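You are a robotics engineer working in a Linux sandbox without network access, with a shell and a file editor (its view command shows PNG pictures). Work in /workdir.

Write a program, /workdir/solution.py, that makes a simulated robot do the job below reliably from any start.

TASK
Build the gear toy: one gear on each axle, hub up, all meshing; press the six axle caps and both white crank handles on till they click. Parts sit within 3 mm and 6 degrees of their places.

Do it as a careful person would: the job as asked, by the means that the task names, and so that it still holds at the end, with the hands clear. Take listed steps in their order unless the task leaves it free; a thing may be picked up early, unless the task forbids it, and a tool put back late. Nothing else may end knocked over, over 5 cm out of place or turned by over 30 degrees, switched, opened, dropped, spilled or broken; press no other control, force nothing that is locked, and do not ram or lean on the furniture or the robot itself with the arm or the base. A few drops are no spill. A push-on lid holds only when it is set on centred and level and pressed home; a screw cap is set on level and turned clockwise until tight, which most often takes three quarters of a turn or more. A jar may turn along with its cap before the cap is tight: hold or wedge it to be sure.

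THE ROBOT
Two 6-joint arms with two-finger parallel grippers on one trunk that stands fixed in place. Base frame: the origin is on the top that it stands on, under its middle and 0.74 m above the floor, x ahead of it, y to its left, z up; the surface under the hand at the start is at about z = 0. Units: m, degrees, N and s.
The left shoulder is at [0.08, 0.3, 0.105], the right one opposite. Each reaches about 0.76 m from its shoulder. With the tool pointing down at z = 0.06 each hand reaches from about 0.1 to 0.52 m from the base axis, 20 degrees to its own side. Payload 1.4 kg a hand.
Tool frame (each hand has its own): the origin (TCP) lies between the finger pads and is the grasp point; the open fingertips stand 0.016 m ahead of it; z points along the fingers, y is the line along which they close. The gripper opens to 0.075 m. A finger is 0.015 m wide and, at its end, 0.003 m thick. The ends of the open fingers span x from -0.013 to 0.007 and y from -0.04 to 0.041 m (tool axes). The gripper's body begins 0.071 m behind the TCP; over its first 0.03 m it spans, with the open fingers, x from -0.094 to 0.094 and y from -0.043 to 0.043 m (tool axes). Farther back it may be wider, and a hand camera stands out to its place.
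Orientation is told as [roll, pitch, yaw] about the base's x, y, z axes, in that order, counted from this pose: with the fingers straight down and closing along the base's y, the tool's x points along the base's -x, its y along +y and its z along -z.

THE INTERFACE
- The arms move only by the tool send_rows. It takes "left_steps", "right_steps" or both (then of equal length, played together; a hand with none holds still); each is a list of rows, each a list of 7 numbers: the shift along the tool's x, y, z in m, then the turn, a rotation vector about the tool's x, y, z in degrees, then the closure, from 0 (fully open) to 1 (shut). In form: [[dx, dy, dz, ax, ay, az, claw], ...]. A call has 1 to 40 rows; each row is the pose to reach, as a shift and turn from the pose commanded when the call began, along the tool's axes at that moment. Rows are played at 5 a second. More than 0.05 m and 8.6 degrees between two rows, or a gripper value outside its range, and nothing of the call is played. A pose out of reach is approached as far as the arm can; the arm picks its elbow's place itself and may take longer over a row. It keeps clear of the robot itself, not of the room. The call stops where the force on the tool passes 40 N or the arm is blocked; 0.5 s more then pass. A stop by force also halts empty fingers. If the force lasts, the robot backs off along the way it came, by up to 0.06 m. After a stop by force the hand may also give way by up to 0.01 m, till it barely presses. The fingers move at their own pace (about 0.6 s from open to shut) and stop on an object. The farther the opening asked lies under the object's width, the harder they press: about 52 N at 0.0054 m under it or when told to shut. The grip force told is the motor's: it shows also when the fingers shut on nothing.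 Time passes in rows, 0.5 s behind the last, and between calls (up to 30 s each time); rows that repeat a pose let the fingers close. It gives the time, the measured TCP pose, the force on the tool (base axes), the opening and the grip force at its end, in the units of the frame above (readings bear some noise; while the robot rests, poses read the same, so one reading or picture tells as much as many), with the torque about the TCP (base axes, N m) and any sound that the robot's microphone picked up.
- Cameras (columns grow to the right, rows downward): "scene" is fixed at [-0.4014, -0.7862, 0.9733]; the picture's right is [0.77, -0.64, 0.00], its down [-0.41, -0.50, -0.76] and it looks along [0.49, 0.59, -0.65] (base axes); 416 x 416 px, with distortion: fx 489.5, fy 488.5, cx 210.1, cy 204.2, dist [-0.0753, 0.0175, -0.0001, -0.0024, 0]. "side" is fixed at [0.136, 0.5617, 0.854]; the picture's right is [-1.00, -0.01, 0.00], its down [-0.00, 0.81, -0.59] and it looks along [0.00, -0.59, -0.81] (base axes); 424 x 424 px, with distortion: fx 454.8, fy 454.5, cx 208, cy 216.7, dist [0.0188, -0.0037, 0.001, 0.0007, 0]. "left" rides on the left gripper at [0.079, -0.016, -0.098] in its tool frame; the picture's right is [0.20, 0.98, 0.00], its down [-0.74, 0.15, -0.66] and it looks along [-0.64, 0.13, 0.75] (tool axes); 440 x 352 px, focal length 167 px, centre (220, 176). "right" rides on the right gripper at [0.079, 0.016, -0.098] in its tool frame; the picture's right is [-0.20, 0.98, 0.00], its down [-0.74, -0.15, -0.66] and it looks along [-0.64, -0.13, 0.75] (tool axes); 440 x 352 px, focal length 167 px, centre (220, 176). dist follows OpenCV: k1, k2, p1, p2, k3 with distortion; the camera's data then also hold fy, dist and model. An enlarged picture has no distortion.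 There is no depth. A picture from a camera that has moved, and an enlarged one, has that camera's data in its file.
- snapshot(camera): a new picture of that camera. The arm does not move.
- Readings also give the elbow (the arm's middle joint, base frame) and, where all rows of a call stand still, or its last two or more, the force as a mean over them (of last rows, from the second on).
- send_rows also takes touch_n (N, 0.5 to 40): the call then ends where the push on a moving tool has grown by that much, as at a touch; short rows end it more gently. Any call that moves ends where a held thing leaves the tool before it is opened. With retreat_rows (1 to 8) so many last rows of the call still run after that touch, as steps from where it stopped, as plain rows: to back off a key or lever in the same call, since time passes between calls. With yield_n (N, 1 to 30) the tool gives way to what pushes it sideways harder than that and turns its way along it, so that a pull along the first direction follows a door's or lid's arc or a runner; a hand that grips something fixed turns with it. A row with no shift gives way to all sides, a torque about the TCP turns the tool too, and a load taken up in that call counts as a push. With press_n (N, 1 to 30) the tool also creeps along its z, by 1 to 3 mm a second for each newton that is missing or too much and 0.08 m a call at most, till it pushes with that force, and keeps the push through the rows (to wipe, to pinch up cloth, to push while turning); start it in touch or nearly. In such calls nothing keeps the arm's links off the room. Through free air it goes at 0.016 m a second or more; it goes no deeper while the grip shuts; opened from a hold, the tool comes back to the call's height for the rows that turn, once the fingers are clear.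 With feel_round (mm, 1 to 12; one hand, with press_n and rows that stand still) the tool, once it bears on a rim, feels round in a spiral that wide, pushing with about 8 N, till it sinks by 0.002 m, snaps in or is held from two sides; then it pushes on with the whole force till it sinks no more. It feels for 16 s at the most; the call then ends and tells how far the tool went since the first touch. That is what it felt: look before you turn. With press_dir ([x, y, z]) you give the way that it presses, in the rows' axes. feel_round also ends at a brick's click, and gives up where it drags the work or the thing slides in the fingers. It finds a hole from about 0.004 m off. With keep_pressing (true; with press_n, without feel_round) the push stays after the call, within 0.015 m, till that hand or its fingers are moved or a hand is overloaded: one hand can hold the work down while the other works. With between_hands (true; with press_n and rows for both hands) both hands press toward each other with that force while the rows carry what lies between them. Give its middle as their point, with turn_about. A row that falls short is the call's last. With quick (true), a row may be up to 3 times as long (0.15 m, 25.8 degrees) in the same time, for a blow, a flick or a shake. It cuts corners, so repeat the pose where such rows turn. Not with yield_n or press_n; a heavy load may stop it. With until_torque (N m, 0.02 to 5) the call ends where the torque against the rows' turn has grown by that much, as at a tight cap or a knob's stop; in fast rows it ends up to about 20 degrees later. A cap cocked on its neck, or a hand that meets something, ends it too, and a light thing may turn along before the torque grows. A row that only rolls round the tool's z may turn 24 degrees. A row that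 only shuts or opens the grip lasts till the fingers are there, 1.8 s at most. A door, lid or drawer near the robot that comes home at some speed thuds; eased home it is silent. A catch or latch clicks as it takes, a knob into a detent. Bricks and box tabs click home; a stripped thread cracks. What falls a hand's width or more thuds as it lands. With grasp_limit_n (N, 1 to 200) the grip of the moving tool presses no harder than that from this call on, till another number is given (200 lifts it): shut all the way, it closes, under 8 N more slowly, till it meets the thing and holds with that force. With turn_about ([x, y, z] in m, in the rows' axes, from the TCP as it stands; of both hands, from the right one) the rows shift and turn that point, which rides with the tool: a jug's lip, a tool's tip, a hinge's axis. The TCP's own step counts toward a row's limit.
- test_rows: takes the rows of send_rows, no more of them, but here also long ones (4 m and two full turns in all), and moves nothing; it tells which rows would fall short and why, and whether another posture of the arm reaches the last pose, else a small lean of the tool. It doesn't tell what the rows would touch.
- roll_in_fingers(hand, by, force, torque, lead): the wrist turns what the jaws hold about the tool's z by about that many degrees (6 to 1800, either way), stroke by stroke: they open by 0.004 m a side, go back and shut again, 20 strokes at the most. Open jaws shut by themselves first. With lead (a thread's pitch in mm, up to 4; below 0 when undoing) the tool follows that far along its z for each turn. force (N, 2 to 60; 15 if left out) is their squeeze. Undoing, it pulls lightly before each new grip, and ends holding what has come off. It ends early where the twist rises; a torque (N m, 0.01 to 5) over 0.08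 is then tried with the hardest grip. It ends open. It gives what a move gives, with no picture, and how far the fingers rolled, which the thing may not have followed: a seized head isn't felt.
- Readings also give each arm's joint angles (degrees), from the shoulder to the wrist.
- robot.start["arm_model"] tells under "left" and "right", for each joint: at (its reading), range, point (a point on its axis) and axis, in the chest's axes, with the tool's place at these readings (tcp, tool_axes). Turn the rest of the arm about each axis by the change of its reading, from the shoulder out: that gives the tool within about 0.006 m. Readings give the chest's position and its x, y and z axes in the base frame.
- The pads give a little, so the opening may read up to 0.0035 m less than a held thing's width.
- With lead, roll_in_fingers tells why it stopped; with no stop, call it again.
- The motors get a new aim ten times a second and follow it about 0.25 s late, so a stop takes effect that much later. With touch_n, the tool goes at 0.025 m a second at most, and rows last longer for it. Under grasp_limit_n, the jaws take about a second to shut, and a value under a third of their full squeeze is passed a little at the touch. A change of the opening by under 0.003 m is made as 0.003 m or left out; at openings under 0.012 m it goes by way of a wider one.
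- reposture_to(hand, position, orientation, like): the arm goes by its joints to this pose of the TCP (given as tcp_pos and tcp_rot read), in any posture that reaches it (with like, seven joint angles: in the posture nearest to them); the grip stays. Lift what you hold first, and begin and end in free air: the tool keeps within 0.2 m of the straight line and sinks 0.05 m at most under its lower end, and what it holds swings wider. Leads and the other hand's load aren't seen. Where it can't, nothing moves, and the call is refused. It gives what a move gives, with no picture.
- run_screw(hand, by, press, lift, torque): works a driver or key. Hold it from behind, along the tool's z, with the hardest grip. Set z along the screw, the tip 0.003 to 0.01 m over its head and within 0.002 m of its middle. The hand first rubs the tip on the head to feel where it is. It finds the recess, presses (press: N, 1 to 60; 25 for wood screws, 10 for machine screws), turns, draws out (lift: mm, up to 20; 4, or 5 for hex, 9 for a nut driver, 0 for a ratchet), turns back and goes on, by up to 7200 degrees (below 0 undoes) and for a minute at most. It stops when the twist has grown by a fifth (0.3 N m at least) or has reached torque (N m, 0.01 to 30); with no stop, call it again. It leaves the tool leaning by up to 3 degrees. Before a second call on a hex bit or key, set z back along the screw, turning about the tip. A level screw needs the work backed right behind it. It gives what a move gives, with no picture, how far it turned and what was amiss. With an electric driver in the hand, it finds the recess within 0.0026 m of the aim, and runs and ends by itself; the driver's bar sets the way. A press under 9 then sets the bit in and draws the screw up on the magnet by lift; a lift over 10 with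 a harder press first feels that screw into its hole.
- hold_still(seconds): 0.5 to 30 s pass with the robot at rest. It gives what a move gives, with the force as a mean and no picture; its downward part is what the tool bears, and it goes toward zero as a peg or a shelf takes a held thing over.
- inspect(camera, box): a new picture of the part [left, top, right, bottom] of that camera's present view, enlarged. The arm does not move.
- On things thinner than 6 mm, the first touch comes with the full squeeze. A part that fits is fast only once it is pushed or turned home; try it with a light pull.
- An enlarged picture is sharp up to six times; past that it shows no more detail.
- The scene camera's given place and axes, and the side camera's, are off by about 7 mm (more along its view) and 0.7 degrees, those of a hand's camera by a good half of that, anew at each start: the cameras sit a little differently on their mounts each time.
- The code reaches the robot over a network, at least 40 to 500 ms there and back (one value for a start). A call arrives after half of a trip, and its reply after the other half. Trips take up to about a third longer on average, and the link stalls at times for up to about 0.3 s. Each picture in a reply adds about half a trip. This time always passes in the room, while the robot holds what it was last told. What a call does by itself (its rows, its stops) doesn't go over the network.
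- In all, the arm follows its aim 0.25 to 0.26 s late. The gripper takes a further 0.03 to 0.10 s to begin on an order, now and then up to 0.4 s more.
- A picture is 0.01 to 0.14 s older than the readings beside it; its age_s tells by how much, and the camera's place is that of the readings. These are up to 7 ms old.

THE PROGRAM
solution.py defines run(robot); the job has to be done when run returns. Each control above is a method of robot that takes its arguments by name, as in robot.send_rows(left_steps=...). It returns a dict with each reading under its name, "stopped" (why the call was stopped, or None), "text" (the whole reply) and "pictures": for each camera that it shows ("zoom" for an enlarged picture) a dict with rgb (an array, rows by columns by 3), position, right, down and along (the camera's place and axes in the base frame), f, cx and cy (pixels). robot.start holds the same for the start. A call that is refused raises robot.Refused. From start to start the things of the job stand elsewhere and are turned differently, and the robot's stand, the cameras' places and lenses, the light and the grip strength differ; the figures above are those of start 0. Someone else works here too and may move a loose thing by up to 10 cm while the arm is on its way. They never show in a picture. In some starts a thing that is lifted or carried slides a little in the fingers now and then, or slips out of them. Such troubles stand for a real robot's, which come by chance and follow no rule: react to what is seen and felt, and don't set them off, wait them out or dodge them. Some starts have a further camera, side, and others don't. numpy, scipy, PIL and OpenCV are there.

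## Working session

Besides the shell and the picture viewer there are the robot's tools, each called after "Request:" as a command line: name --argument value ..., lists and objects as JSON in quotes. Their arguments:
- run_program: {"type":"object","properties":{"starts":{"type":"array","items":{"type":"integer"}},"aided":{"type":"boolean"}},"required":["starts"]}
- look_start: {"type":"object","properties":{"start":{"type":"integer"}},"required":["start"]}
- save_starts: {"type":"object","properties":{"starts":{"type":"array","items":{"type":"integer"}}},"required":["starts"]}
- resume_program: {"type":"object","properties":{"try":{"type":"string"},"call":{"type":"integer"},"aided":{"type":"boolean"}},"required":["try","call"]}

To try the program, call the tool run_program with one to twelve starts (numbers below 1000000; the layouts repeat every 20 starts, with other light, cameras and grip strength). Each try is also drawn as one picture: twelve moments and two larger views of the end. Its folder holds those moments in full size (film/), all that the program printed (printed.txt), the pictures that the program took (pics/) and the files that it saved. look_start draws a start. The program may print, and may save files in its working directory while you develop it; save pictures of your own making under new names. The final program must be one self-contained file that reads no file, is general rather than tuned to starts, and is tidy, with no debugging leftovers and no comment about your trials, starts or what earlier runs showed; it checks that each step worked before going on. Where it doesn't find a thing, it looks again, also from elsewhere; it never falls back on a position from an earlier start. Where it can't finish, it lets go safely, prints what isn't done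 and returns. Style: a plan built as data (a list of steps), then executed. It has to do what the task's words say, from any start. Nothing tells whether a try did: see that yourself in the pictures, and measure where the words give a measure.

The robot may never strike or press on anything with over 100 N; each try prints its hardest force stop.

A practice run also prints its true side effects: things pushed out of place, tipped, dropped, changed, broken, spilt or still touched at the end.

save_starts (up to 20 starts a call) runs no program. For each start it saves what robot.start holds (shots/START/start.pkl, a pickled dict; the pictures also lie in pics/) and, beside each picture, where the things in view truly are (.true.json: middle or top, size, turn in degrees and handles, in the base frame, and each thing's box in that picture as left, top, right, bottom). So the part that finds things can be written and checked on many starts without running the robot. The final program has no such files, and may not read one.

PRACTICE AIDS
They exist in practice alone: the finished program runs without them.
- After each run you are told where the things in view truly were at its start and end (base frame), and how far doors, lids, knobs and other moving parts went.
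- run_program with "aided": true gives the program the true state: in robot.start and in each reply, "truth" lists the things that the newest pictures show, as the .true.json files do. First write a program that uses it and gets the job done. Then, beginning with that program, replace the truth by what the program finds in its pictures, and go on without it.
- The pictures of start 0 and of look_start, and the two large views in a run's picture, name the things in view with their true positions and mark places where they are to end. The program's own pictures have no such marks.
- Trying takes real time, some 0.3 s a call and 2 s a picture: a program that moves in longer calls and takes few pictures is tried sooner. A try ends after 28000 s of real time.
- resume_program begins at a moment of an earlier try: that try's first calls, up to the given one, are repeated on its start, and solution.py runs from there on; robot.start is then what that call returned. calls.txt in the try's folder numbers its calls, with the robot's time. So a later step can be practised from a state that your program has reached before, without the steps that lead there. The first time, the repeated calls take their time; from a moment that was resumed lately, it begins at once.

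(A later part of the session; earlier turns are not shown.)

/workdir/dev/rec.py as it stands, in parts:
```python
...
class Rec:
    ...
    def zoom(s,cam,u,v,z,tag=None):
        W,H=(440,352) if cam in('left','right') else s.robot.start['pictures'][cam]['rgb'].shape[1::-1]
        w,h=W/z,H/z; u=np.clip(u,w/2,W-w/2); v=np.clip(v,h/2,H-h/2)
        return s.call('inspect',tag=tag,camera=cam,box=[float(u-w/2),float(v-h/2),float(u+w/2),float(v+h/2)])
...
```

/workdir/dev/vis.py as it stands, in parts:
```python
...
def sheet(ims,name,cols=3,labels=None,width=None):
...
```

```bash
cd /workdir; cat src/c_shapes.py src/d_vision.py
```

```text
# ---------------------------------------------------------------- shapes of the parts

class Shape:
    """The edges that a camera can see of a thing, and the upright cylinders that make it opaque.

    A profile lists (offset, height, crease) in mm from below to above; crease is the weight of
    an edge that shows by shading alone.
    """

    def __init__(self):
        self.rims = np.zeros((0, 15))
        self.flanks = np.zeros((0, 8))
        self.solids = np.zeros((0, 5))

    def sweep(self, spine, normals, steps, profile, at=(0, 0)):
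        """Adds the rims of a profile that is drawn along a level outline."""
        profile = np.array(profile, float)
        along = unit(np.diff(profile[:, :2], axis=0))
        outward = np.c_[normals, np.zeros(len(normals))]
        faces = [outward * rise - Z * run for run, rise in along]
        for k in range(1, len(profile) - 1):
            offset, height, crease = profile[k]
            points = (np.c_[spine + at, np.full(len(spine), height)] + outward * offset) * MM
            convex = along[k - 1, 0] * along[k, 1] - along[k - 1, 1] * along[k, 0] > -1e-6
            extra = np.c_[steps * MM, np.full(len(spine), crease), np.full(len(spine), convex)]
            self.rims = np.vstack([self.rims, np.c_[points, np.cross(Z, outward), faces[k - 1], faces[k], extra]])
        return self

    def lathe(self, profile, at=(0, 0), count=40):
        """Adds a body of revolution."""
        ring = level(np.arange(count) * 2 * np.pi / count)[:, :2]
        for k in range(1, len(profile) - 1):
            steps = np.full(count, 2 * np.pi * profile[k][0] / count)
            self.sweep(0 * ring, ring, steps, profile[k - 1:k + 2], at)
        for (r0, z0, _), (r1, z1, _) in zip(profile, profile[1:]):
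            if z1 > z0:
                length = np.hypot(r1 - r0, z1 - z0)
                pieces = int(round(abs(z1 - z0) + 0.3)) or 1
                for share, side in itertools.product((np.arange(pieces) + 0.5) / pieces, (-1, 1)):
                    sizes = np.array([*at, r0 + share * (r1 - r0), z0 + share * (z1 - z0), length / pieces]) * MM
                    self.flanks = np.vstack([self.flanks, [*sizes, (z1 - z0) / length, (r0 - r1) / length, side]])
                self.solid(min(r0, r1), z0, z1, at)
        return self

    def solid(self, radius, bottom, top, at=(0, 0)):
        self.solids = np.vstack([self.solids, np.array([*at, radius, bottom, top]) * MM])
        return self

    def contours(self, eye):
        """Points, tangents, lengths and weights of the edges; the weight is 0 where one faces away."""
        points, tangents, below, above = np.split(self.rims[:, :12], 4, axis=1)
        steps, crease, convex = self.rims[:, 12:].T
        sees_below, sees_above = ((eye - points) * below).sum(1) > 0, ((eye - points) * above).sum(1) > 0
        weights = np.where(sees_below & sees_above, crease, (sees_below ^ sees_above) * convex)
        cx, cy, radius, height, lengths, rise, inward, side = self.flanks.T
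        dx, dy = eye[0] - cx, eye[1] - cy
        cosine = (radius - inward * (eye[2] - height) / rise) / np.maximum(np.hypot(dx, dy), 1e-9)
        outward = level(np.arctan2(dy, dx) + side * np.arccos(np.clip(cosine, -1, 1)))
        return (np.vstack([points, np.c_[cx, cy, height] + outward * radius[:, None]]),
                np.vstack([tangents, Z * rise[:, None] - outward * inward[:, None]]),
                np.r_[steps, lengths], np.r_[weights, np.abs(cosine) < 0.98])

    def hides(self, points, eye, grow):
        """Which points (in this shape's frame) lie behind its solids, made larger by grow."""
        cx, cy, radius, bottom, top = (column[None] for column in self.solids.T)
        ray = eye - points
        dx, dy, dz = (ray[:, [i]] for i in range(3))
        px, py, pz = points[:, [0]] - cx, points[:, [1]] - cy, points[:, [2]]
        a, b = np.maximum(dx * dx + dy * dy, 1e-12), px * dx + py * dy
        room = b * b - a * (px * px + py * py - (radius + grow) ** 2)
        half = np.sqrt(np.maximum(room, 0))
        dz = np.where(np.abs(dz) < 1e-9, 1e-9, dz)
        low, high = (bottom + 0.05 * MM - pz) / dz, (top + min(grow, 0) / 4 - pz) / dz
        enter = np.maximum(np.maximum((-b - half) / a, np.minimum(low, high)), 1e-3)
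        leave = np.minimum(np.minimum((-b + half) / a, np.maximum(low, high)), 1)
        return ((room > 0) & (enter < leave)).any(1)


def closed_outline(corners, step):
    """Evenly spaced points, outward normals and lengths along a counter-clockwise polygon."""
    points, normals, lengths = [], [], []
    for a, b in zip(corners, np.roll(corners, -1, axis=0)):
        pieces = max(1, int(round(np.linalg.norm(b - a) / step)))
        for k in range(pieces):
            points.append(a + (b - a) * (k + 0.5) / pieces)
            normals.append(unit([b[1] - a[1], a[0] - b[0]]))
            lengths.append(np.linalg.norm(b - a) / pieces)
    return np.array(points), np.array(normals), np.array(lengths)


def rounded_rectangle(length, width, radius):
    corners = []
    for k, signs in enumerate([(1, 1), (-1, 1), (-1, -1), (1, -1)]):
        arc = level((k + np.linspace(0, 1, 9)) * np.pi / 2)[:, :2] * radius
        corners += list(np.array(signs) * [length / 2 - radius, width / 2 - radius] + arc)
    return np.array(corners)


# ---------------------------------------------------------------- fitting shapes to pictures

OPPONENT_COLOURS = np.array([[1 / 3, 1 / 3, 1 / 3], [0.7, -0.7, 0.0], [0.4, 0.4, -0.8]], np.float32)


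class View:
    """A picture, and the place of its camera."""

    def __init__(self, picture, camera):
        self.rgb = np.asarray(picture["rgb"])
        self.f = float(picture["f"])
        self.centre = np.array([picture["cx"], picture["cy"]], float) - 0.5
        self.camera = camera
        self.size = np.array(self.rgb.shape[1::-1])
        self.covered = np.zeros(self.rgb.shape[:2], np.uint8)
        self.tones = cv2.GaussianBlur(self.rgb.astype(np.float32) @ OPPONENT_COLOURS.T, (0, 0), 0.7)
        self.grain = 1.5 * float(np.median(np.linalg.norm(self.tones[::3, 2:] - self.tones[::3, :-2], axis=2))) / 2

    @property
    def eye(self):
        return self.camera[:3, 3]

    def project(self, points):
        local = apply(inverse(self.camera), points)
        depth = np.maximum(local[..., 2], 1e-3)
        return self.centre + self.f * local[..., :2] / depth[..., None], depth

    def rays(self, pixels):
        flat = (np.asarray(pixels, float) - self.centre) / self.f
        return unit(np.concatenate([flat, np.ones_like(flat[..., :1])], -1) @ self.camera[:3, :3].T)

    def on_plane(self, pixels, height):
        rays = self.rays(pixels)
        return self.eye + rays * ((height - self.eye[2]) / np.minimum(rays[..., 2], -1e-3))[..., None]

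    def shows(self, pixels, margin=2):
        inside = ((pixels >= margin) & (pixels <= self.size - 1 - margin)).all(-1)
        column, row = np.moveaxis(np.clip(np.round(pixels), 0, self.size - 1).astype(int), -1, 0)
        return inside & (self.covered[row, column] == 0)

    def sample(self, pixels):
        grid = pixels.reshape(-1, pixels.shape[-2], 2).astype(np.float32)
        values = cv2.remap(self.tones, grid, None, cv2.INTER_LINEAR, borderMode=cv2.BORDER_REPLICATE)
        return values.reshape(*pixels.shape[:-1], 3)

    def edges_across(self, pixels, normals, reach, keep=3):
        """The clearest edges on the line through each pixel: their offsets, and their clearness from 0 to 1."""
        stride = max(1.0, reach / 12)
        offsets = np.arange(-np.ceil(reach / stride) - 2, np.ceil(reach / stride) + 3) * stride
        line = pixels[:, None] + normals[:, None] * offsets[:, None]
        aside = 1.3 * normals[:, None, ::-1] * [1, -1]
        left, right = self.sample(line - aside), self.sample(line + aside)
        tones = (left + right + self.sample(line)) / 3
        change = np.linalg.norm(tones[:, 2:] - tones[:, :-2], axis=2) / 2
        lengthwise = np.linalg.norm(left - right, axis=2)[:, 2:-2] / 2.6 * stride
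        before, peak, after = change[:, :-2], change[:, 1:-1], change[:, 2:]
        floor = 1.3 * self.grain + 0.012 * tones[:, 2:-2, 0] + lengthwise
        clear = peak ** 2 / (peak ** 2 + floor ** 2) * ((peak > before) & (peak >= after))
        fine = 0.5 * (before - after) / np.minimum(before - 2 * peak + after, -1e-6)
        best = np.argsort(-clear * peak, axis=1)[:, :keep]
        found = np.take_along_axis(offsets[2:-2] + np.clip(fine, -0.5, 0.5) * stride, best, 1)
        peak = np.take_along_axis(peak, best, 1)
        return found, np.take_along_axis(clear, best, 1) * (peak / np.maximum(peak[:, :1], 1e-6)).clip(0, 1) ** 0.5


@dataclass
class Trace:
    """The visible edges of a shape in one view."""
    index: np.ndarray
    points: np.ndarray
    pixels: np.ndarray
    normals: np.ndarray
    weights: np.ndarray


def trace(shape, T, view, others=()):
    eye = apply(inverse(T), view.eye)
    points, tangents, lengths, weights = shape.contours(eye)
    index = np.flatnonzero(weights > 0)
    pixels, depth = view.project(apply(T, points[index]))
    index = index[view.shows(pixels) & (depth > 0.02)]
    index = index[~shape.hides(points[index], eye, -0.2 * MM)]
    for other, place in others:
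        into = inverse(place)
        index = index[~other.hides(apply(into @ T, points[index]), apply(into, view.eye), 0.4 * MM)]
    pixels = view.project(apply(T, points[index]))[0]
    along = view.project(apply(T, points[index] + tangents[index] * lengths[index, None]))[0] - pixels
    spacing = np.linalg.norm(along, axis=1)
    return Trace(index, points[index], pixels, unit(along)[:, ::-1] * [1, -1], weights[index] * np.minimum(spacing / 3, 1))


@dataclass
class Fit:
    """A pose found in pictures. support is the number of edge samples that agree, share their part of all."""
    pose: np.ndarray
    support: float = 0.0
    share: float = 0.0
    information: np.ndarray = field(default_factory=lambda: np.zeros((6, 6)))

    @property
    def position(self):
        return self.pose[:3, 3]

    @property
    def axis(self):
        return self.pose[:3, 2]


def spread(shift, turn):
    """The information of a guess that is off by about so many mm and degrees, along and about the base's axes."""
    return np.diag(1 / np.r_[np.broadcast_to(shift, 3) * MM, np.broadcast_to(turn, 3) * DEG] ** 2)


def fit(shape, guess, views, doubt, reaches=(12, 6, 3), others=(), anchor=None):
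    """Moves a shape until its edges lie on those of the pictures, held by doubt toward the anchor."""
    T, anchor = guess, guess if anchor is None else anchor
    result = Fit(T)
    for reach in reaches:
        matches = []
        for view in views:
            seen = trace(shape, T, view, others)
            if len(seen.index):
                matches.append((view, seen, *view.edges_across(seen.pixels, seen.normals, reach)))
        if not matches:
            return Fit(T)
        for slack in reach * np.array([0.8, 0.55, 0.4, 0.3]):
            information, pull, support, total = np.zeros((6, 6)), np.zeros(6), 0.0, 0.0
            for view, seen, offsets, clear in matches:
                world = apply(T, seen.points)
                pixels, depth = view.project(world)
                misses = offsets - ((pixels - seen.pixels) * seen.normals).sum(1)[:, None]
                trust = clear * np.exp(-0.5 * (misses / slack) ** 2)
                pick = np.arange(len(world)), trust.argmax(1)
                weights = trust[pick] * seen.weights
                lens = np.c_[view.f * seen.normals, -((pixels - view.centre) * seen.normals).sum(1)]
                gradient = lens @ view.camera[:3, :3].T / depth[:, None]
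                J = np.c_[gradient, np.cross(world - T[:3, 3], gradient)]
                information += J.T @ (J * weights[:, None]) / slack ** 2
                pull += J.T @ (weights * misses[pick]) / slack ** 2
                support, total = support + weights.sum(), total + seen.weights.sum()
            step = np.linalg.solve(information + doubt, pull + doubt @ difference(anchor, T))
            T = nudged(T, step)
            result = Fit(T, support, support / max(total, 1e-9), information)
    return result
```

```bash
cd /workdir; cat dev/load.py dev/basic.py dev/rec.py dev/vis.py dev/ba.py dev/t3.py dev/t6.py; cat solution.py
```

```text
import glob
for _f in sorted(glob.glob('/workdir/src/*.py')):
    exec(compile(open(_f).read(),_f,'exec'))
import pickle, json, os, sys, time
np.set_printoptions(precision=4,suppress=True,linewidth=170)
def start_of(s): return pickle.load(open(f'/workdir/shots/{s}/start.pkl','rb'))
import numpy as np, time, pickle
from scipy.spatial.transform import Rotation as Rot
R0=np.diag([-1.,1,-1])
def rpy2R(r): return Rot.from_euler('xyz',r,degrees=True).as_matrix()@R0
def rv(v): return Rot.from_rotvec(v,degrees=True).as_matrix()
class Rec:
    def __init__(s,robot):
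        s.robot=robot; st=robot.start; s.log=[]; s.last=st
        s.cmd={h:[np.array(st[h+'_tcp_pos']),rpy2R(st[h+'_tcp_rot'])] for h in ('left','right')}
        s.claw={'left':0,'right':0}
        s.log.append(('start',{},st,None))
    def call(s,name,tag=None,**k):
        r=getattr(s.robot,name)(**k)
        if 'time' in r: s.last=r
        s.log.append((name,k,r,dict(tag=tag,state={a:b for a,b in s.last.items() if a not in('pictures','truth','text')},cmd={h:list(v) for h,v in s.cmd.items()})))
        return r
    def rows(s,h,p,R,claw):
        p0,Ra=s.cmd[h]; d=Ra.T@(np.array(p)-p0); r=Rot.from_matrix(Ra.T@R).as_rotvec(degrees=True)
        return d,r
    def move(s,goals,hold=1,**k):
        dr={h:s.rows(h,g[0],g[1],0) for h,g in goals.items()}
        n=max(int(max(np.linalg.norm(d)/0.045,np.linalg.norm(r)/8))+1 for d,r in dr.values())
        a={h+'_steps':[list(d*min(i,n)/n)+list(r*min(i,n)/n)+[s.claw[h]] for i in range(1,n+1+hold)] for h,(d,r) in dr.items()}
        for h,g in goals.items(): s.cmd[h]=[np.array(g[0],float),g[1]]
        r=s.call('send_rows',**a,**k)
        for h,g in goals.items():
            e=np.array(r[h+'_tcp_pos'])-g[0]
            print(h,'t',r['time'],'goal',np.round(g[0],3),'err',np.round(e*1000,1),np.round(Rot.from_matrix(rpy2R(r[h+'_tcp_rot'])@g[1].T).as_rotvec(degrees=True),1),r[h+'_joint angles'],r['stopped'])
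        return r
    def zoom(s,cam,u,v,z,tag=None):
        W,H=(440,352) if cam in('left','right') else s.robot.start['pictures'][cam]['rgb'].shape[1::-1]
        w,h=W/z,H/z; u=np.clip(u,w/2,W-w/2); v=np.clip(v,h/2,H-h/2)
        return s.call('inspect',tag=tag,camera=cam,box=[float(u-w/2),float(v-h/2),float(u+w/2),float(v+h/2)])
    def save(s): pickle.dump(s.log,open('log.pkl','wb'))
from load import *
from basic import rpy2R
class Rec:
    def __init__(s,robot):
        s.robot=robot; st=robot.start; s.log=[]; s.last=st
        s.L={h:Linkage(st['arm_model'][h],np.array(st['chest position'])) for h in HANDS}
        s.cmd={h:s.read(h) for h in HANDS}
        s.claw={'left':0,'right':0}
        s.log.append(('start',{},st,None)); s.truth=st.get('truth')
    def read(s,h): return pose(rpy2R(s.last[h+'_tcp_rot']),s.last[h+'_tcp_pos'])
    def call(s,name,tag=None,**k):
        r=getattr(s.robot,name)(**k)
        if 'time' in r: s.last=r
        s.log.append((name,k,r,dict(tag=tag,state={a:b for a,b in s.last.items() if a not in('pictures','truth','text')},cmd=dict(s.cmd))))
        return r
    def send(s,h,poses,tag=None,**k):
        T0=s.cmd[h]; rows=[]
        for T in poses:
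            D=inverse(T0)@T; rows.append([float(v) for v in list(D[:3,3])+list(rot_vector(D[:3,:3])/DEG)+[s.claw[h]]])
        s.cmd[h]=poses[-1]
        r=s.call('send_rows',tag=tag,**{h+'_steps':rows},**k)
        if r['stopped'] or 'out of reach' in r['text']:
            print('STOP',r['stopped'],[l for l in r['text'].split('\n') if not l.startswith(('left_','right_','chest','right joints','left joints'))]); s.cmd[h]=s.read(h)
        return r
    def go(s,h,T,hold=1,v=0.04,w=7,**k):
        l=s.L[h]; q0=l.solve(s.cmd[h]); q1=l.solve(T)
        if l.margin(q1)<1.5*DEG: print('unreachable',T[:3,3]); return None
        d=difference(T,s.cmd[h]); n=int(max(np.linalg.norm(d[:3])/v,np.abs(q1-q0).max()/DEG/w))+1
        while True:
            P=[l.forward(q0+(q1-q0)*i/n) for i in range(n+1)]
            D=np.array([difference(a,b) for a,b in zip(P[1:],P)])
            if np.linalg.norm(D[:,:3],axis=1).max()<0.048 and np.linalg.norm(D[:,3:],axis=1).max()<8.3*DEG: break
            n+=1
        return s.send(h,P[1:]+[T]*hold,**k)
    def aimed(s,h,p,tilt,spin=0,lean=0,at=(0,0,0)):
        az=heading(np.array(p)-s.L[h].foot)
        R=rot(Z*az)@rot(-Y*tilt*DEG)@rot(X*lean*DEG)@rot(Z*spin*DEG)@TOOL_DOWN
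        return pose(R,np.array(p)-R@np.array(at,float))
    def zoom(s,cam,u,v,z,tag=None):
        W,H=(440,352) if cam in('left','right') else s.robot.start['pictures'][cam]['rgb'].shape[1::-1]
        w,h=W/z,H/z; u=np.clip(u,w/2,W-w/2); v=np.clip(v,h/2,H-h/2)
        return s.call('inspect',tag=tag,camera=cam,box=[float(u-w/2),float(v-h/2),float(u+w/2),float(v+h/2)])
    def things(s,r):
        T=r['truth']; return T['things'] if isinstance(T,dict) else T
    def closeup(s,h,p,tag,z=6):
        r=s.call('snapshot',tag=tag,camera=h)
        t=min(s.things(r),key=lambda t:np.linalg.norm(np.array(t['centre'])-p))
        if 'box' not in t: print('no box',tag); return
        b=t['box']; z=min(z,352/(1.25*max(b[2]-b[0],b[3]-b[1])))
        return s.zoom(h,(b[0]+b[2])/2,(b[1]+b[3])/2,z,tag)
    def save(s): pickle.dump(s.log,open('log.pkl','wb'))
from load import *
from basic import rpy2R
def cam_of(p): 
    R=np.array([p['right'],p['down'],p['along']]).T; u,_,vt=np.linalg.svd(R); return pose(u@vt,p['position'])
def draw(view,items,scale=2,others=()):
    im=cv2.resize(view.rgb,None,fx=scale,fy=scale,interpolation=cv2.INTER_CUBIC).copy()
    for sh,T in items:
        t=trace(sh,T,view,[o for o in others if o[0] is not sh])
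        for p,w in zip(t.pixels,t.weights):
            q=np.round((p+0.5)*scale-0.5).astype(int); im[q[1]:q[1]+2,q[0]:q[0]+2]=(0,255,255)
    return im
def sheet(ims,name,cols=3,labels=None,width=None):
    ims=[i.copy() for i in ims]
    if width: ims=[cv2.resize(i,(width,int(width*i.shape[0]/i.shape[1])),interpolation=cv2.INTER_AREA if width<i.shape[1] else cv2.INTER_CUBIC) for i in ims]
    if labels:
        for i,l in zip(ims,labels): cv2.putText(i,str(l),(4,16),0,0.55,(0,0,0),3); cv2.putText(i,str(l),(4,16),0,0.55,(255,255,0),1)
    h=max(i.shape[0] for i in ims); w=max(i.shape[1] for i in ims); rows=-(-len(ims)//cols)
    W=np.zeros((rows*h,cols*w,3),'u1')
    for k,i in enumerate(ims): W[k//cols*h:k//cols*h+i.shape[0],k%cols*w:k%cols*w+i.shape[1]]=i
    cv2.imwrite('/workdir/view/'+name+'.png',W[...,::-1])
def groups(run,tag):
    """pictures taken at one posture"""
    log=pickle.load(open(f'/workdir/runs/{run}/log.pkl','rb')); out=[]; last=None
    for n,k,r,x in log:
        if n in('inspect','snapshot') and x['tag']==tag:
            p=list(r['pictures'].values())[0]
            if last!=x['state']['time']: out.append(dict(hand=k['camera'],views=[],state=x['state'],truth=r.get('truth'),start=log[0][2],run=run)); last=x['state']['time']
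            out[-1]['views'].append(View(p,cam_of(p)))
    return out
def true_pose(t): return pose(rot(Z*t['yaw']*DEG),t['centre'])
from vis import *
def adjust(make,theta,groups,rounds,sig=3.0,fixed=(),verbose=True):
    """groups: dicts with views, T, anchor, doubt, key; make(theta,key)->Shape"""
    names=[k for k in theta if k not in fixed]; th0=dict(theta)
    for reach in rounds:
        cache={}
        def sh(key,n=None):
            if (key,n) not in cache:
                t=dict(theta)
                if n: t[n]+=0.002
                cache[key,n]=make(t,key)
            return cache[key,n]
        H=np.eye(len(names))/sig**2; g=np.array([(th0[n]-theta[n])/sig**2 for n in names]); back=[]; res=[]
        for G in groups:
            key=G.get('key'); S=sh(key)
            F=fit(S,G['T'],G['views'],G['doubt'],(reach,),anchor=G['anchor'],others=G.get('others',())); G['T']=T=F.pose; G['fit']=F
            if F.share<G.get('min',0.25): continue
            Js=[];Ks=[];rs=[];ws=[]
            for v in G['views']:
                t=trace(S,T,v,G.get('others',()))
                if not len(t.index): continue
                off,cl=v.edges_across(t.pixels,t.normals,reach); tr=cl*np.exp(-.5*(off/(reach*.45))**2); p=np.arange(len(off)),tr.argmax(1)
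                W=apply(T,t.points); px,dp=v.project(W)
                gr=np.c_[v.f*t.normals,-((px-v.centre)*t.normals).sum(1)]@v.camera[:3,:3].T/dp[:,None]
                eye=apply(inverse(T),v.eye); K=[]
                for n in names:
                    P=sh(key,n).contours(eye)[0]
                    K.append((((P[t.index]-t.points)@T[:3,:3].T)*gr).sum(1)/0.002 if len(P)==len(S.contours(eye)[0]) else np.zeros(len(gr)))
                Js.append(np.c_[gr,np.cross(W-T[:3,3],gr)]); Ks.append(np.array(K).T); rs.append(off[p]); ws.append(tr[p]*t.weights)
            J,K,r,w=np.vstack(Js),np.vstack(Ks),np.concatenate(rs),np.concatenate(ws)
            A=J.T@(J*w[:,None])+G['doubt']; B=J.T@(K*w[:,None]); a=J.T@(w*r)+G['doubt']@difference(G['anchor'],T)
            Ai=np.linalg.inv(A); H+=K.T@(K*w[:,None])-B.T@Ai@B; g+=K.T@(w*r)-B.T@Ai@a; back.append((G,Ai,B,a)); res.append(np.sqrt((w*r*r).sum()/w.sum()))
        d=np.linalg.solve(H,g)
        for n,x in zip(names,d): theta[n]+=x
        for G,Ai,B,a in back: G['T']=nudged(G['T'],Ai@(a-B@d))
        if verbose: print('reach',reach,'used',len(back),'of',len(groups),'rms %.3f'%np.mean(res),'share %.2f'%np.mean([G['fit'].share for G in groups]),'step %.3f'%np.abs(d).max(),flush=True)
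    print({k:round(float(v),2) for k,v in theta.items()})
    return theta,dict(zip(names,np.sqrt(np.diag(np.linalg.inv(H)))))
from vis import *
G=groups('005_start0','base')
A=np.array([(123,-10.5),(79,14),(29,-11.6),(-22.7,8.4),(-62,-7.7),(-106,17.7)])
def base(A,bw=324,bh=136,cr=20,th=18,er=3,wr=8,wt=1,sr=4,sh=28,tr=3,ht=38,ch=1,c2=1):
    s=Shape()
    s.sweep(*closed_outline(rounded_rectangle(bw,bh,cr),3),[(-9,-th,0),(-er,-th,0),(0,-th+er,0),(0,-er,0),(-er*.3,-er*.3,0),(-er,0,0),(-9,0,0)])
    for a in A: s.lathe([(0,0,0),(wr,0,1),(wr,wt,0.0),(sr,wt,0),(sr,sh-c2,0),(tr,sh,0),(tr,ht-ch,0),(tr-ch,ht,0),(0,ht,0)],a,24)
    return s
S=base(A)
ims=[]
for g in G[:6]:
    t=g['truth'][0]; T=true_pose(t); T[2,3]=0.028
    v=g['views'][0]
    ims.append(draw(v,[(S,T)],1.3))
sheet(ims,'a')
from ba import *
def wires(s,pts,w,step=1.5):
    pts=np.array(pts,float)
    for a,b in zip(pts,pts[1:]):
        n=w
        for k in range(n):
            p=(a+(b-a)*(k+.5)/n)*MM
            s.rims=np.vstack([s.rims,np.r_[p,unit(b-a),0,0,-1,0,0,-1,np.linalg.norm(b-a)/n*MM,1,1]])
class Wire(Shape):
    def contours(s,eye): return s.rims[:,:3],s.rims[:,3:6],s.rims[:,12],s.rims[:,13]
def make(t,key):
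    gap,hand=key; s=Wire()
    for side in (-1,1):
        m=lambda P:[(x,side*(gap/2+y),z) for x,y,z in P]
        wires(s,m([(t['tx'],0,t['tz']),(t['tx'],t['ty'],t['tz'])]),3)
        wires(s,m([(t['tx'],t['ty'],t['tz']),(t['o1x'],t['o1y'],t['o1z']),(t['o2x'],t['o2y'],t['o2z'])]),16)
        if gap/2-side*(16 if hand=='right' else -16)>8:
            wires(s,m([(t['tx'],0,t['tz']),(t['f1x'],0,t['f1z'])]),8); wires(s,m([(t['f1x'],0,t['f1z']),(t['f2x'],0,-30)]),24)
    return s
th=dict(tx=-1,ty=2.5,tz=17,o1x=-3,o1y=7.5,o1z=-8,o2x=0,o2y=24,o2z=-50,f1x=-12,f1z=16,f2x=-40)
Gs=[]
for run in ('005_start0','005_start15','005_start3'):
  G=groups(run,'fing')
  for h in HANDS:
    vs=[]
    for g in G:
        if g['hand']!=h or g['state'][h+'_finger_gap']<0.01: continue
        s=g['state']; T=pose(rpy2R(s[h+'_tcp_rot']),s[h+'_tcp_pos'])
        for v in g['views']: v.camera=inverse(T)@v.camera; v.gap=round(s[h+'_finger_gap']*1000)
        vs+=g['views']
    Gs.append((h,vs))
# one pose for all gaps of a hand: a shape that picks its gap from the view
import ba
class ByView(Shape):
    def __init__(s,t,h): s.m={g:make(t,(g,h)) for g in (75,38,19)}; s.solids=np.zeros((0,5))
    def contours(s,eye): return s.m[CUR[0]].contours(eye)
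CUR=[75]
_tr=trace
def tr2(S,T,v,o=()):
    CUR[0]=min((75,38,19),key=lambda g:abs(g-getattr(v,'gap',75))); return _tr(S,T,v,o)
import load,vis
load.trace=ba.trace=vis.trace=tr2
gr=[dict(views=vs,T=np.eye(4),anchor=np.eye(4),doubt=spread(3,0.4),key=h) for h,vs in Gs]
for s in range(20):
    d=start_of(s)
    for h in HANDS:
        T=pose(rpy2R(d[h+'_tcp_rot']),d[h+'_tcp_pos']); p=d['pictures'][h]
        gr.append(dict(views=[View(p,inverse(T)@cam_of(p))],T=np.eye(4),anchor=np.eye(4),doubt=spread(3,0.4),key=h))
for g in gr: g['T']=fit(ByView(th,g['key']),g['T'],[v for v in g['views'] if v.f<200],g['doubt'],(14,10,7)).pose
th,sd=adjust(ByView,th,gr,(10,8,6,6,4,4,3,3,2,2),sig=5)
print({k:round(float(v),2) for k,v in sd.items()})
D=np.array([difference(g['T'],np.eye(4)) for g in gr])/np.r_[[MM]*3,[DEG]*3]; print(D[:6]); print(D[6:].mean(0),D[6:].std(0)); print(np.round([g['fit'].share for g in gr],2))
sheet([draw(gr[i]['views'][j],[(ByView(th,gr[i]['key']),gr[i]['T'])],1.3) for i,j in ((0,0),(0,1),(0,5),(1,1),(3,3),(10,0))],'a')
import sys; sys.path.insert(0,'/workdir/dev')
from rec import *
def run(robot):
    r=Rec(robot); T=r.things(robot.start)
    b=np.array([t for t in T if t['name']=='gear toy base'][0]['centre'])
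    park={h:r.aimed(h,[0.28,0.36*sg,0.17],15) for h,sg in (('right',-1),('left',1))}
    rng=np.random.default_rng(int(abs(T[1]['centre'][0])*1000))
    try:
      for h in HANDS: r.go(h,park[h])
      for h,sg in (('right',-1),('left',1)):
        # fingers
        for c in (0,0.5,0.75,1,0):
            r.claw[h]=c; r.send(h,[r.cmd[h]]*4); r.zoom(h,220,176,1,'fing'); r.zoom(h,220,165,3,'fing')
        for t in T:
            if t['name'] not in ('toy gear','axle cap','crank handle'): continue
            p=np.array(t['centre'])
            if (p[1]>0)!=(sg>0) or np.hypot(*(p-r.L[h].foot)[:2])<0.2: continue
            for tilt,at in ((5,(0.02,0,0.085)),(32,(-0.035,0,0.08))):
                G=r.aimed(h,p,tilt,rng.uniform(-20,20),rng.uniform(-5,5),at)
                if G[2,3]<0.085: G[2,3]=0.085
                if r.go(h,G) is not None: r.closeup(h,p,t['name'])
        for i in range(14):
            bb=[t for t in r.things(r.call('snapshot',camera='scene')) if t['name']=='gear toy base'][0]['centre'] if i%7==0 else bb
            for k in range(50):
                G=r.aimed(h,np.array(bb)*[1,1,0]+[rng.uniform(-0.05,0.03),rng.uniform(-0.08,0.08),rng.uniform(0.11,0.17)],rng.uniform(5,35),rng.uniform(-70,70),rng.uniform(-15,15))
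                if r.L[h].margin(r.L[h].solve(G))>4*DEG: break
            r.go(h,G); r.zoom(h,220,176,1,'base'); r.zoom(h,220,110,2,'base')
            if i%3==0: r.zoom(h,220,110,5,'base')
        r.go(h,park[h])
      # the gripper from outside
      r.go('right',r.aimed('right',[0.36,-0.13,0.11],12,-50))
      for spin in (0,):
        G=pose(rot(Z*-95*DEG)@rot(-Y*40*DEG)@TOOL_DOWN,[0.3,0.08,0.17]); r.go('left',G); r.zoom('left',220,176,1,'grip'); r.zoom('left',220,150,2,'grip')
      r.go('left',park['left'])
      # small steps
      h='right'; G=r.aimed(h,[0.36,-0.05,0.11],20); r.go(h,G)
      for ax in range(3):
        for d in (1,2,3,4,5,6,5,4,3,2,1,0,-1,-2,-3,-4,-5,-6,0):
            r.send(h,[shifted(G,np.eye(3)[ax]*d*MM)]*2,tag='step')
    finally:
        r.save()
```

```bash
cd /workdir; ls view runs/003_start0 runs/003_start0/pics | head -80; python -c "
import json
d=json.load(open('shots/0/pics/000_scene.true.json'))
print(json.dumps(d)[:2500])"
```

```text
runs/003_start0:
calls.txt
film
film.png
log.pkl
pics
printed.txt
solution.py

runs/003_start0/pics:
000_left.json
000_left.png
000_right.json
000_right.png
000_scene.json
000_scene.png
000_side.json
000_side.png
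001_zoom.json
001_zoom.png
002_zoom.json
002_zoom.png
003_zoom.json
003_zoom.png
004_zoom.json
004_zoom.png
006_zoom.json
006_zoom.png
010_zoom.json
010_zoom.png
012_zoom.json
012_zoom.png
016_zoom.json
016_zoom.png
017_right.json
017_right.png

view:
a.png
b.png
scene_0.png
scene_12.png
scene_16.png
scene_4.png
scene_8.png
side_0.png
side_12.png
side_16.png
side_4.png
side_8.png
{"time_s": 0.0, "things": [{"name": "gear toy base", "centre": [0.34, -0.04, 0.037], "size": [0.324, 0.136, 0.057], "yaw": -90.0, "tilt": 0, "foot_top_z": [0.009, 0.066], "box": [193, 186, 296, 261]}, {"name": "toy gear", "centre": [0.425, -0.328, 0.022], "size": [0.078, 0.078, 0.026], "yaw": 0.0, "tilt": 0, "foot_top_z": [0.009, 0.035], "box": [323, 253, 353, 278]}, {"name": "toy gear", "centre": [0.275, 0.17, 0.022], "size": [0.038, 0.038, 0.026], "yaw": -40.0, "tilt": 0, "foot_top_z": [0.009, 0.035], "box": [174, 190, 187, 203]}, {"name": "toy gear", "centre": [0.266, -0.251, 0.022], "size": [0.054, 0.054, 0.026], "yaw": -24.0, "tilt": 0, "foot_top_z": [0.009, 0.035], "box": [266, 268, 287, 286]}, {"name": "toy gear", "centre": [0.397, 0.285, 0.022], "size": [0.07, 0.07, 0.026], "yaw": -106.0, "tilt": 0, "foot_top_z": [0.009, 0.035], "box": [179, 158, 199, 173]}, {"name": "toy gear", "centre": [0.255, -0.361, 0.022], "size": [0.046, 0.045, 0.026], "yaw": 138.0, "tilt": 0, "foot_top_z": [0.009, 0.035], "box": [295, 297, 315, 315]}, {"name": "toy gear", "centre": [0.3, 0.27, 0.022], "size": [0.062, 0.061, 0.026], "yaw": 160.0, "tilt": 0, "foot_top_z": [0.009, 0.035], "box": [158, 172, 178, 186]}, {"name": "axle cap", "centre": [0.212, 0.226, 0.016], "size": [0.019, 0.019, 0.014], "yaw": 139.0, "tilt": 0, "foot_top_z": [0.009, 0.024], "box": [151, 193, 157, 200]}, {"name": "axle cap", "centre":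 [0.152, 0.049, 0.007], "size": [0.019, 0.019, 0.014], "yaw": -131.0, "tilt": 0, "foot_top_z": [0.0, 0.015], "box": [168, 234, 175, 242]}, {"name": "axle cap", "centre": [0.093, 0.009, 0.007], "size": [0.019, 0.019, 0.014], "yaw": 107.0, "tilt": 0, "foot_top_z": [0.0, 0.015], "box": [160, 252, 167, 259]}, {"name": "axle cap", "centre": [0.113, -0.109, 0.007], "size": [0.019, 0.019, 0.014], "yaw": 41.0, "tilt": 0, "foot_top_z": [0.0, 0.015], "box": [192, 273, 200, 280]}, {"name": "axle cap", "centre": [0.043, -0.152, 0.007], "size": [0.019, 0.019, 0.014], "yaw": 62.0, "tilt": 0, "foot_top_z": [0.0, 0.015], "box": [181, 296, 189, 305]}, {"name": "axle cap", "centre": [0.132, 0.013, 0.007], "size": [0.019, 0.019, 0.014], "yaw": 53.0, "tilt": 180, "foot_top_z": [0.0, 0.015], "box": [170, 243, 178, 251]}, {"name": "crank handle", "centre": [0.541, -0.192, 0.007], "size": [0.014, 0.014, 0.044], "yaw": 155.0, "tilt": 88, "foot_top_z": [-0.003, 0.017], "box": [323, 217, 332, 228]}, {"name": "crank handle", "centre": [0.42, -0.252, 0.016], "size": [0.014, 0.014, 0.044], "yaw"
```

View /workdir/start0/pics/000_scene.png

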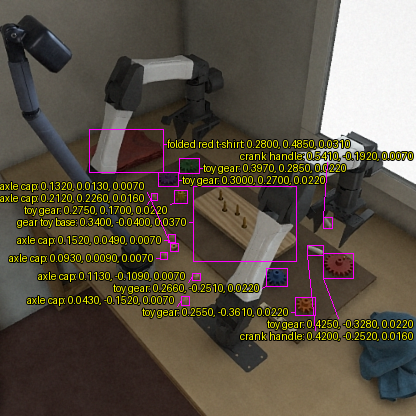

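```bash
cd /workdir/dev; cat > /tmp/s.py <<'E'
from vis import *
fs=sorted(glob.glob('/workdir/runs/003_start0/pics/*zoom.png'))+['/workdir/runs/003_start0/pics/017_right.png']
sheet([cv2.imread(f)[...,::-1] for f in fs],'a',3,[os.path.basename(f) for f in fs])
E
PYTHONPATH=/workdir/dev python /tmp/s.py
```

```text
Traceback (most recent call last):
  File "/tmp/s.py", line 1, in <module>
    from vis import *
  File "/workdir/dev/vis.py", line 1, in <module>
    from load import *
  File "/workdir/dev/load.py", line 3, in <module>
    exec(compile(open(_f).read(),_f,'exec'))
    ~~~~^^^^^^^^^^^^^^^^^^^^^^^^^^^^^^^^^^^^
  File "/workdir/src/a_math.py", line 5, in <module>
    import cv2
ModuleNotFoundError: No module named 'cv2'
```

View /workdir/view/a.png

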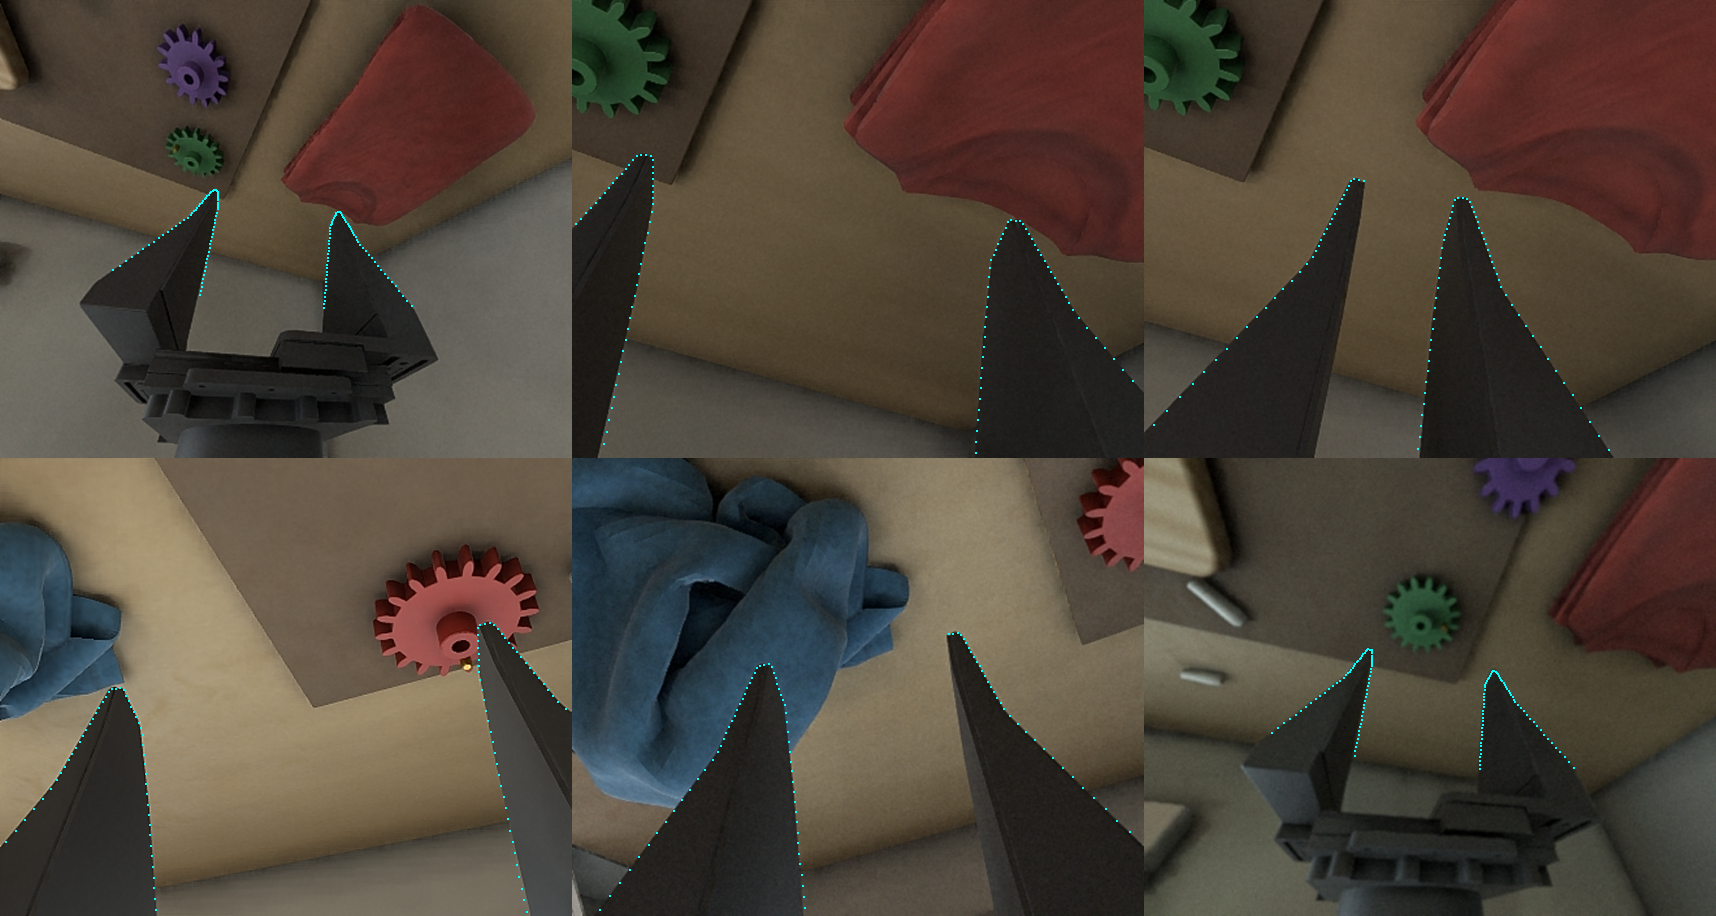

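```bash
cd /workdir/dev; echo $PYTHONPATH; python - < /tmp/s.py
```

```text
(no output)
```

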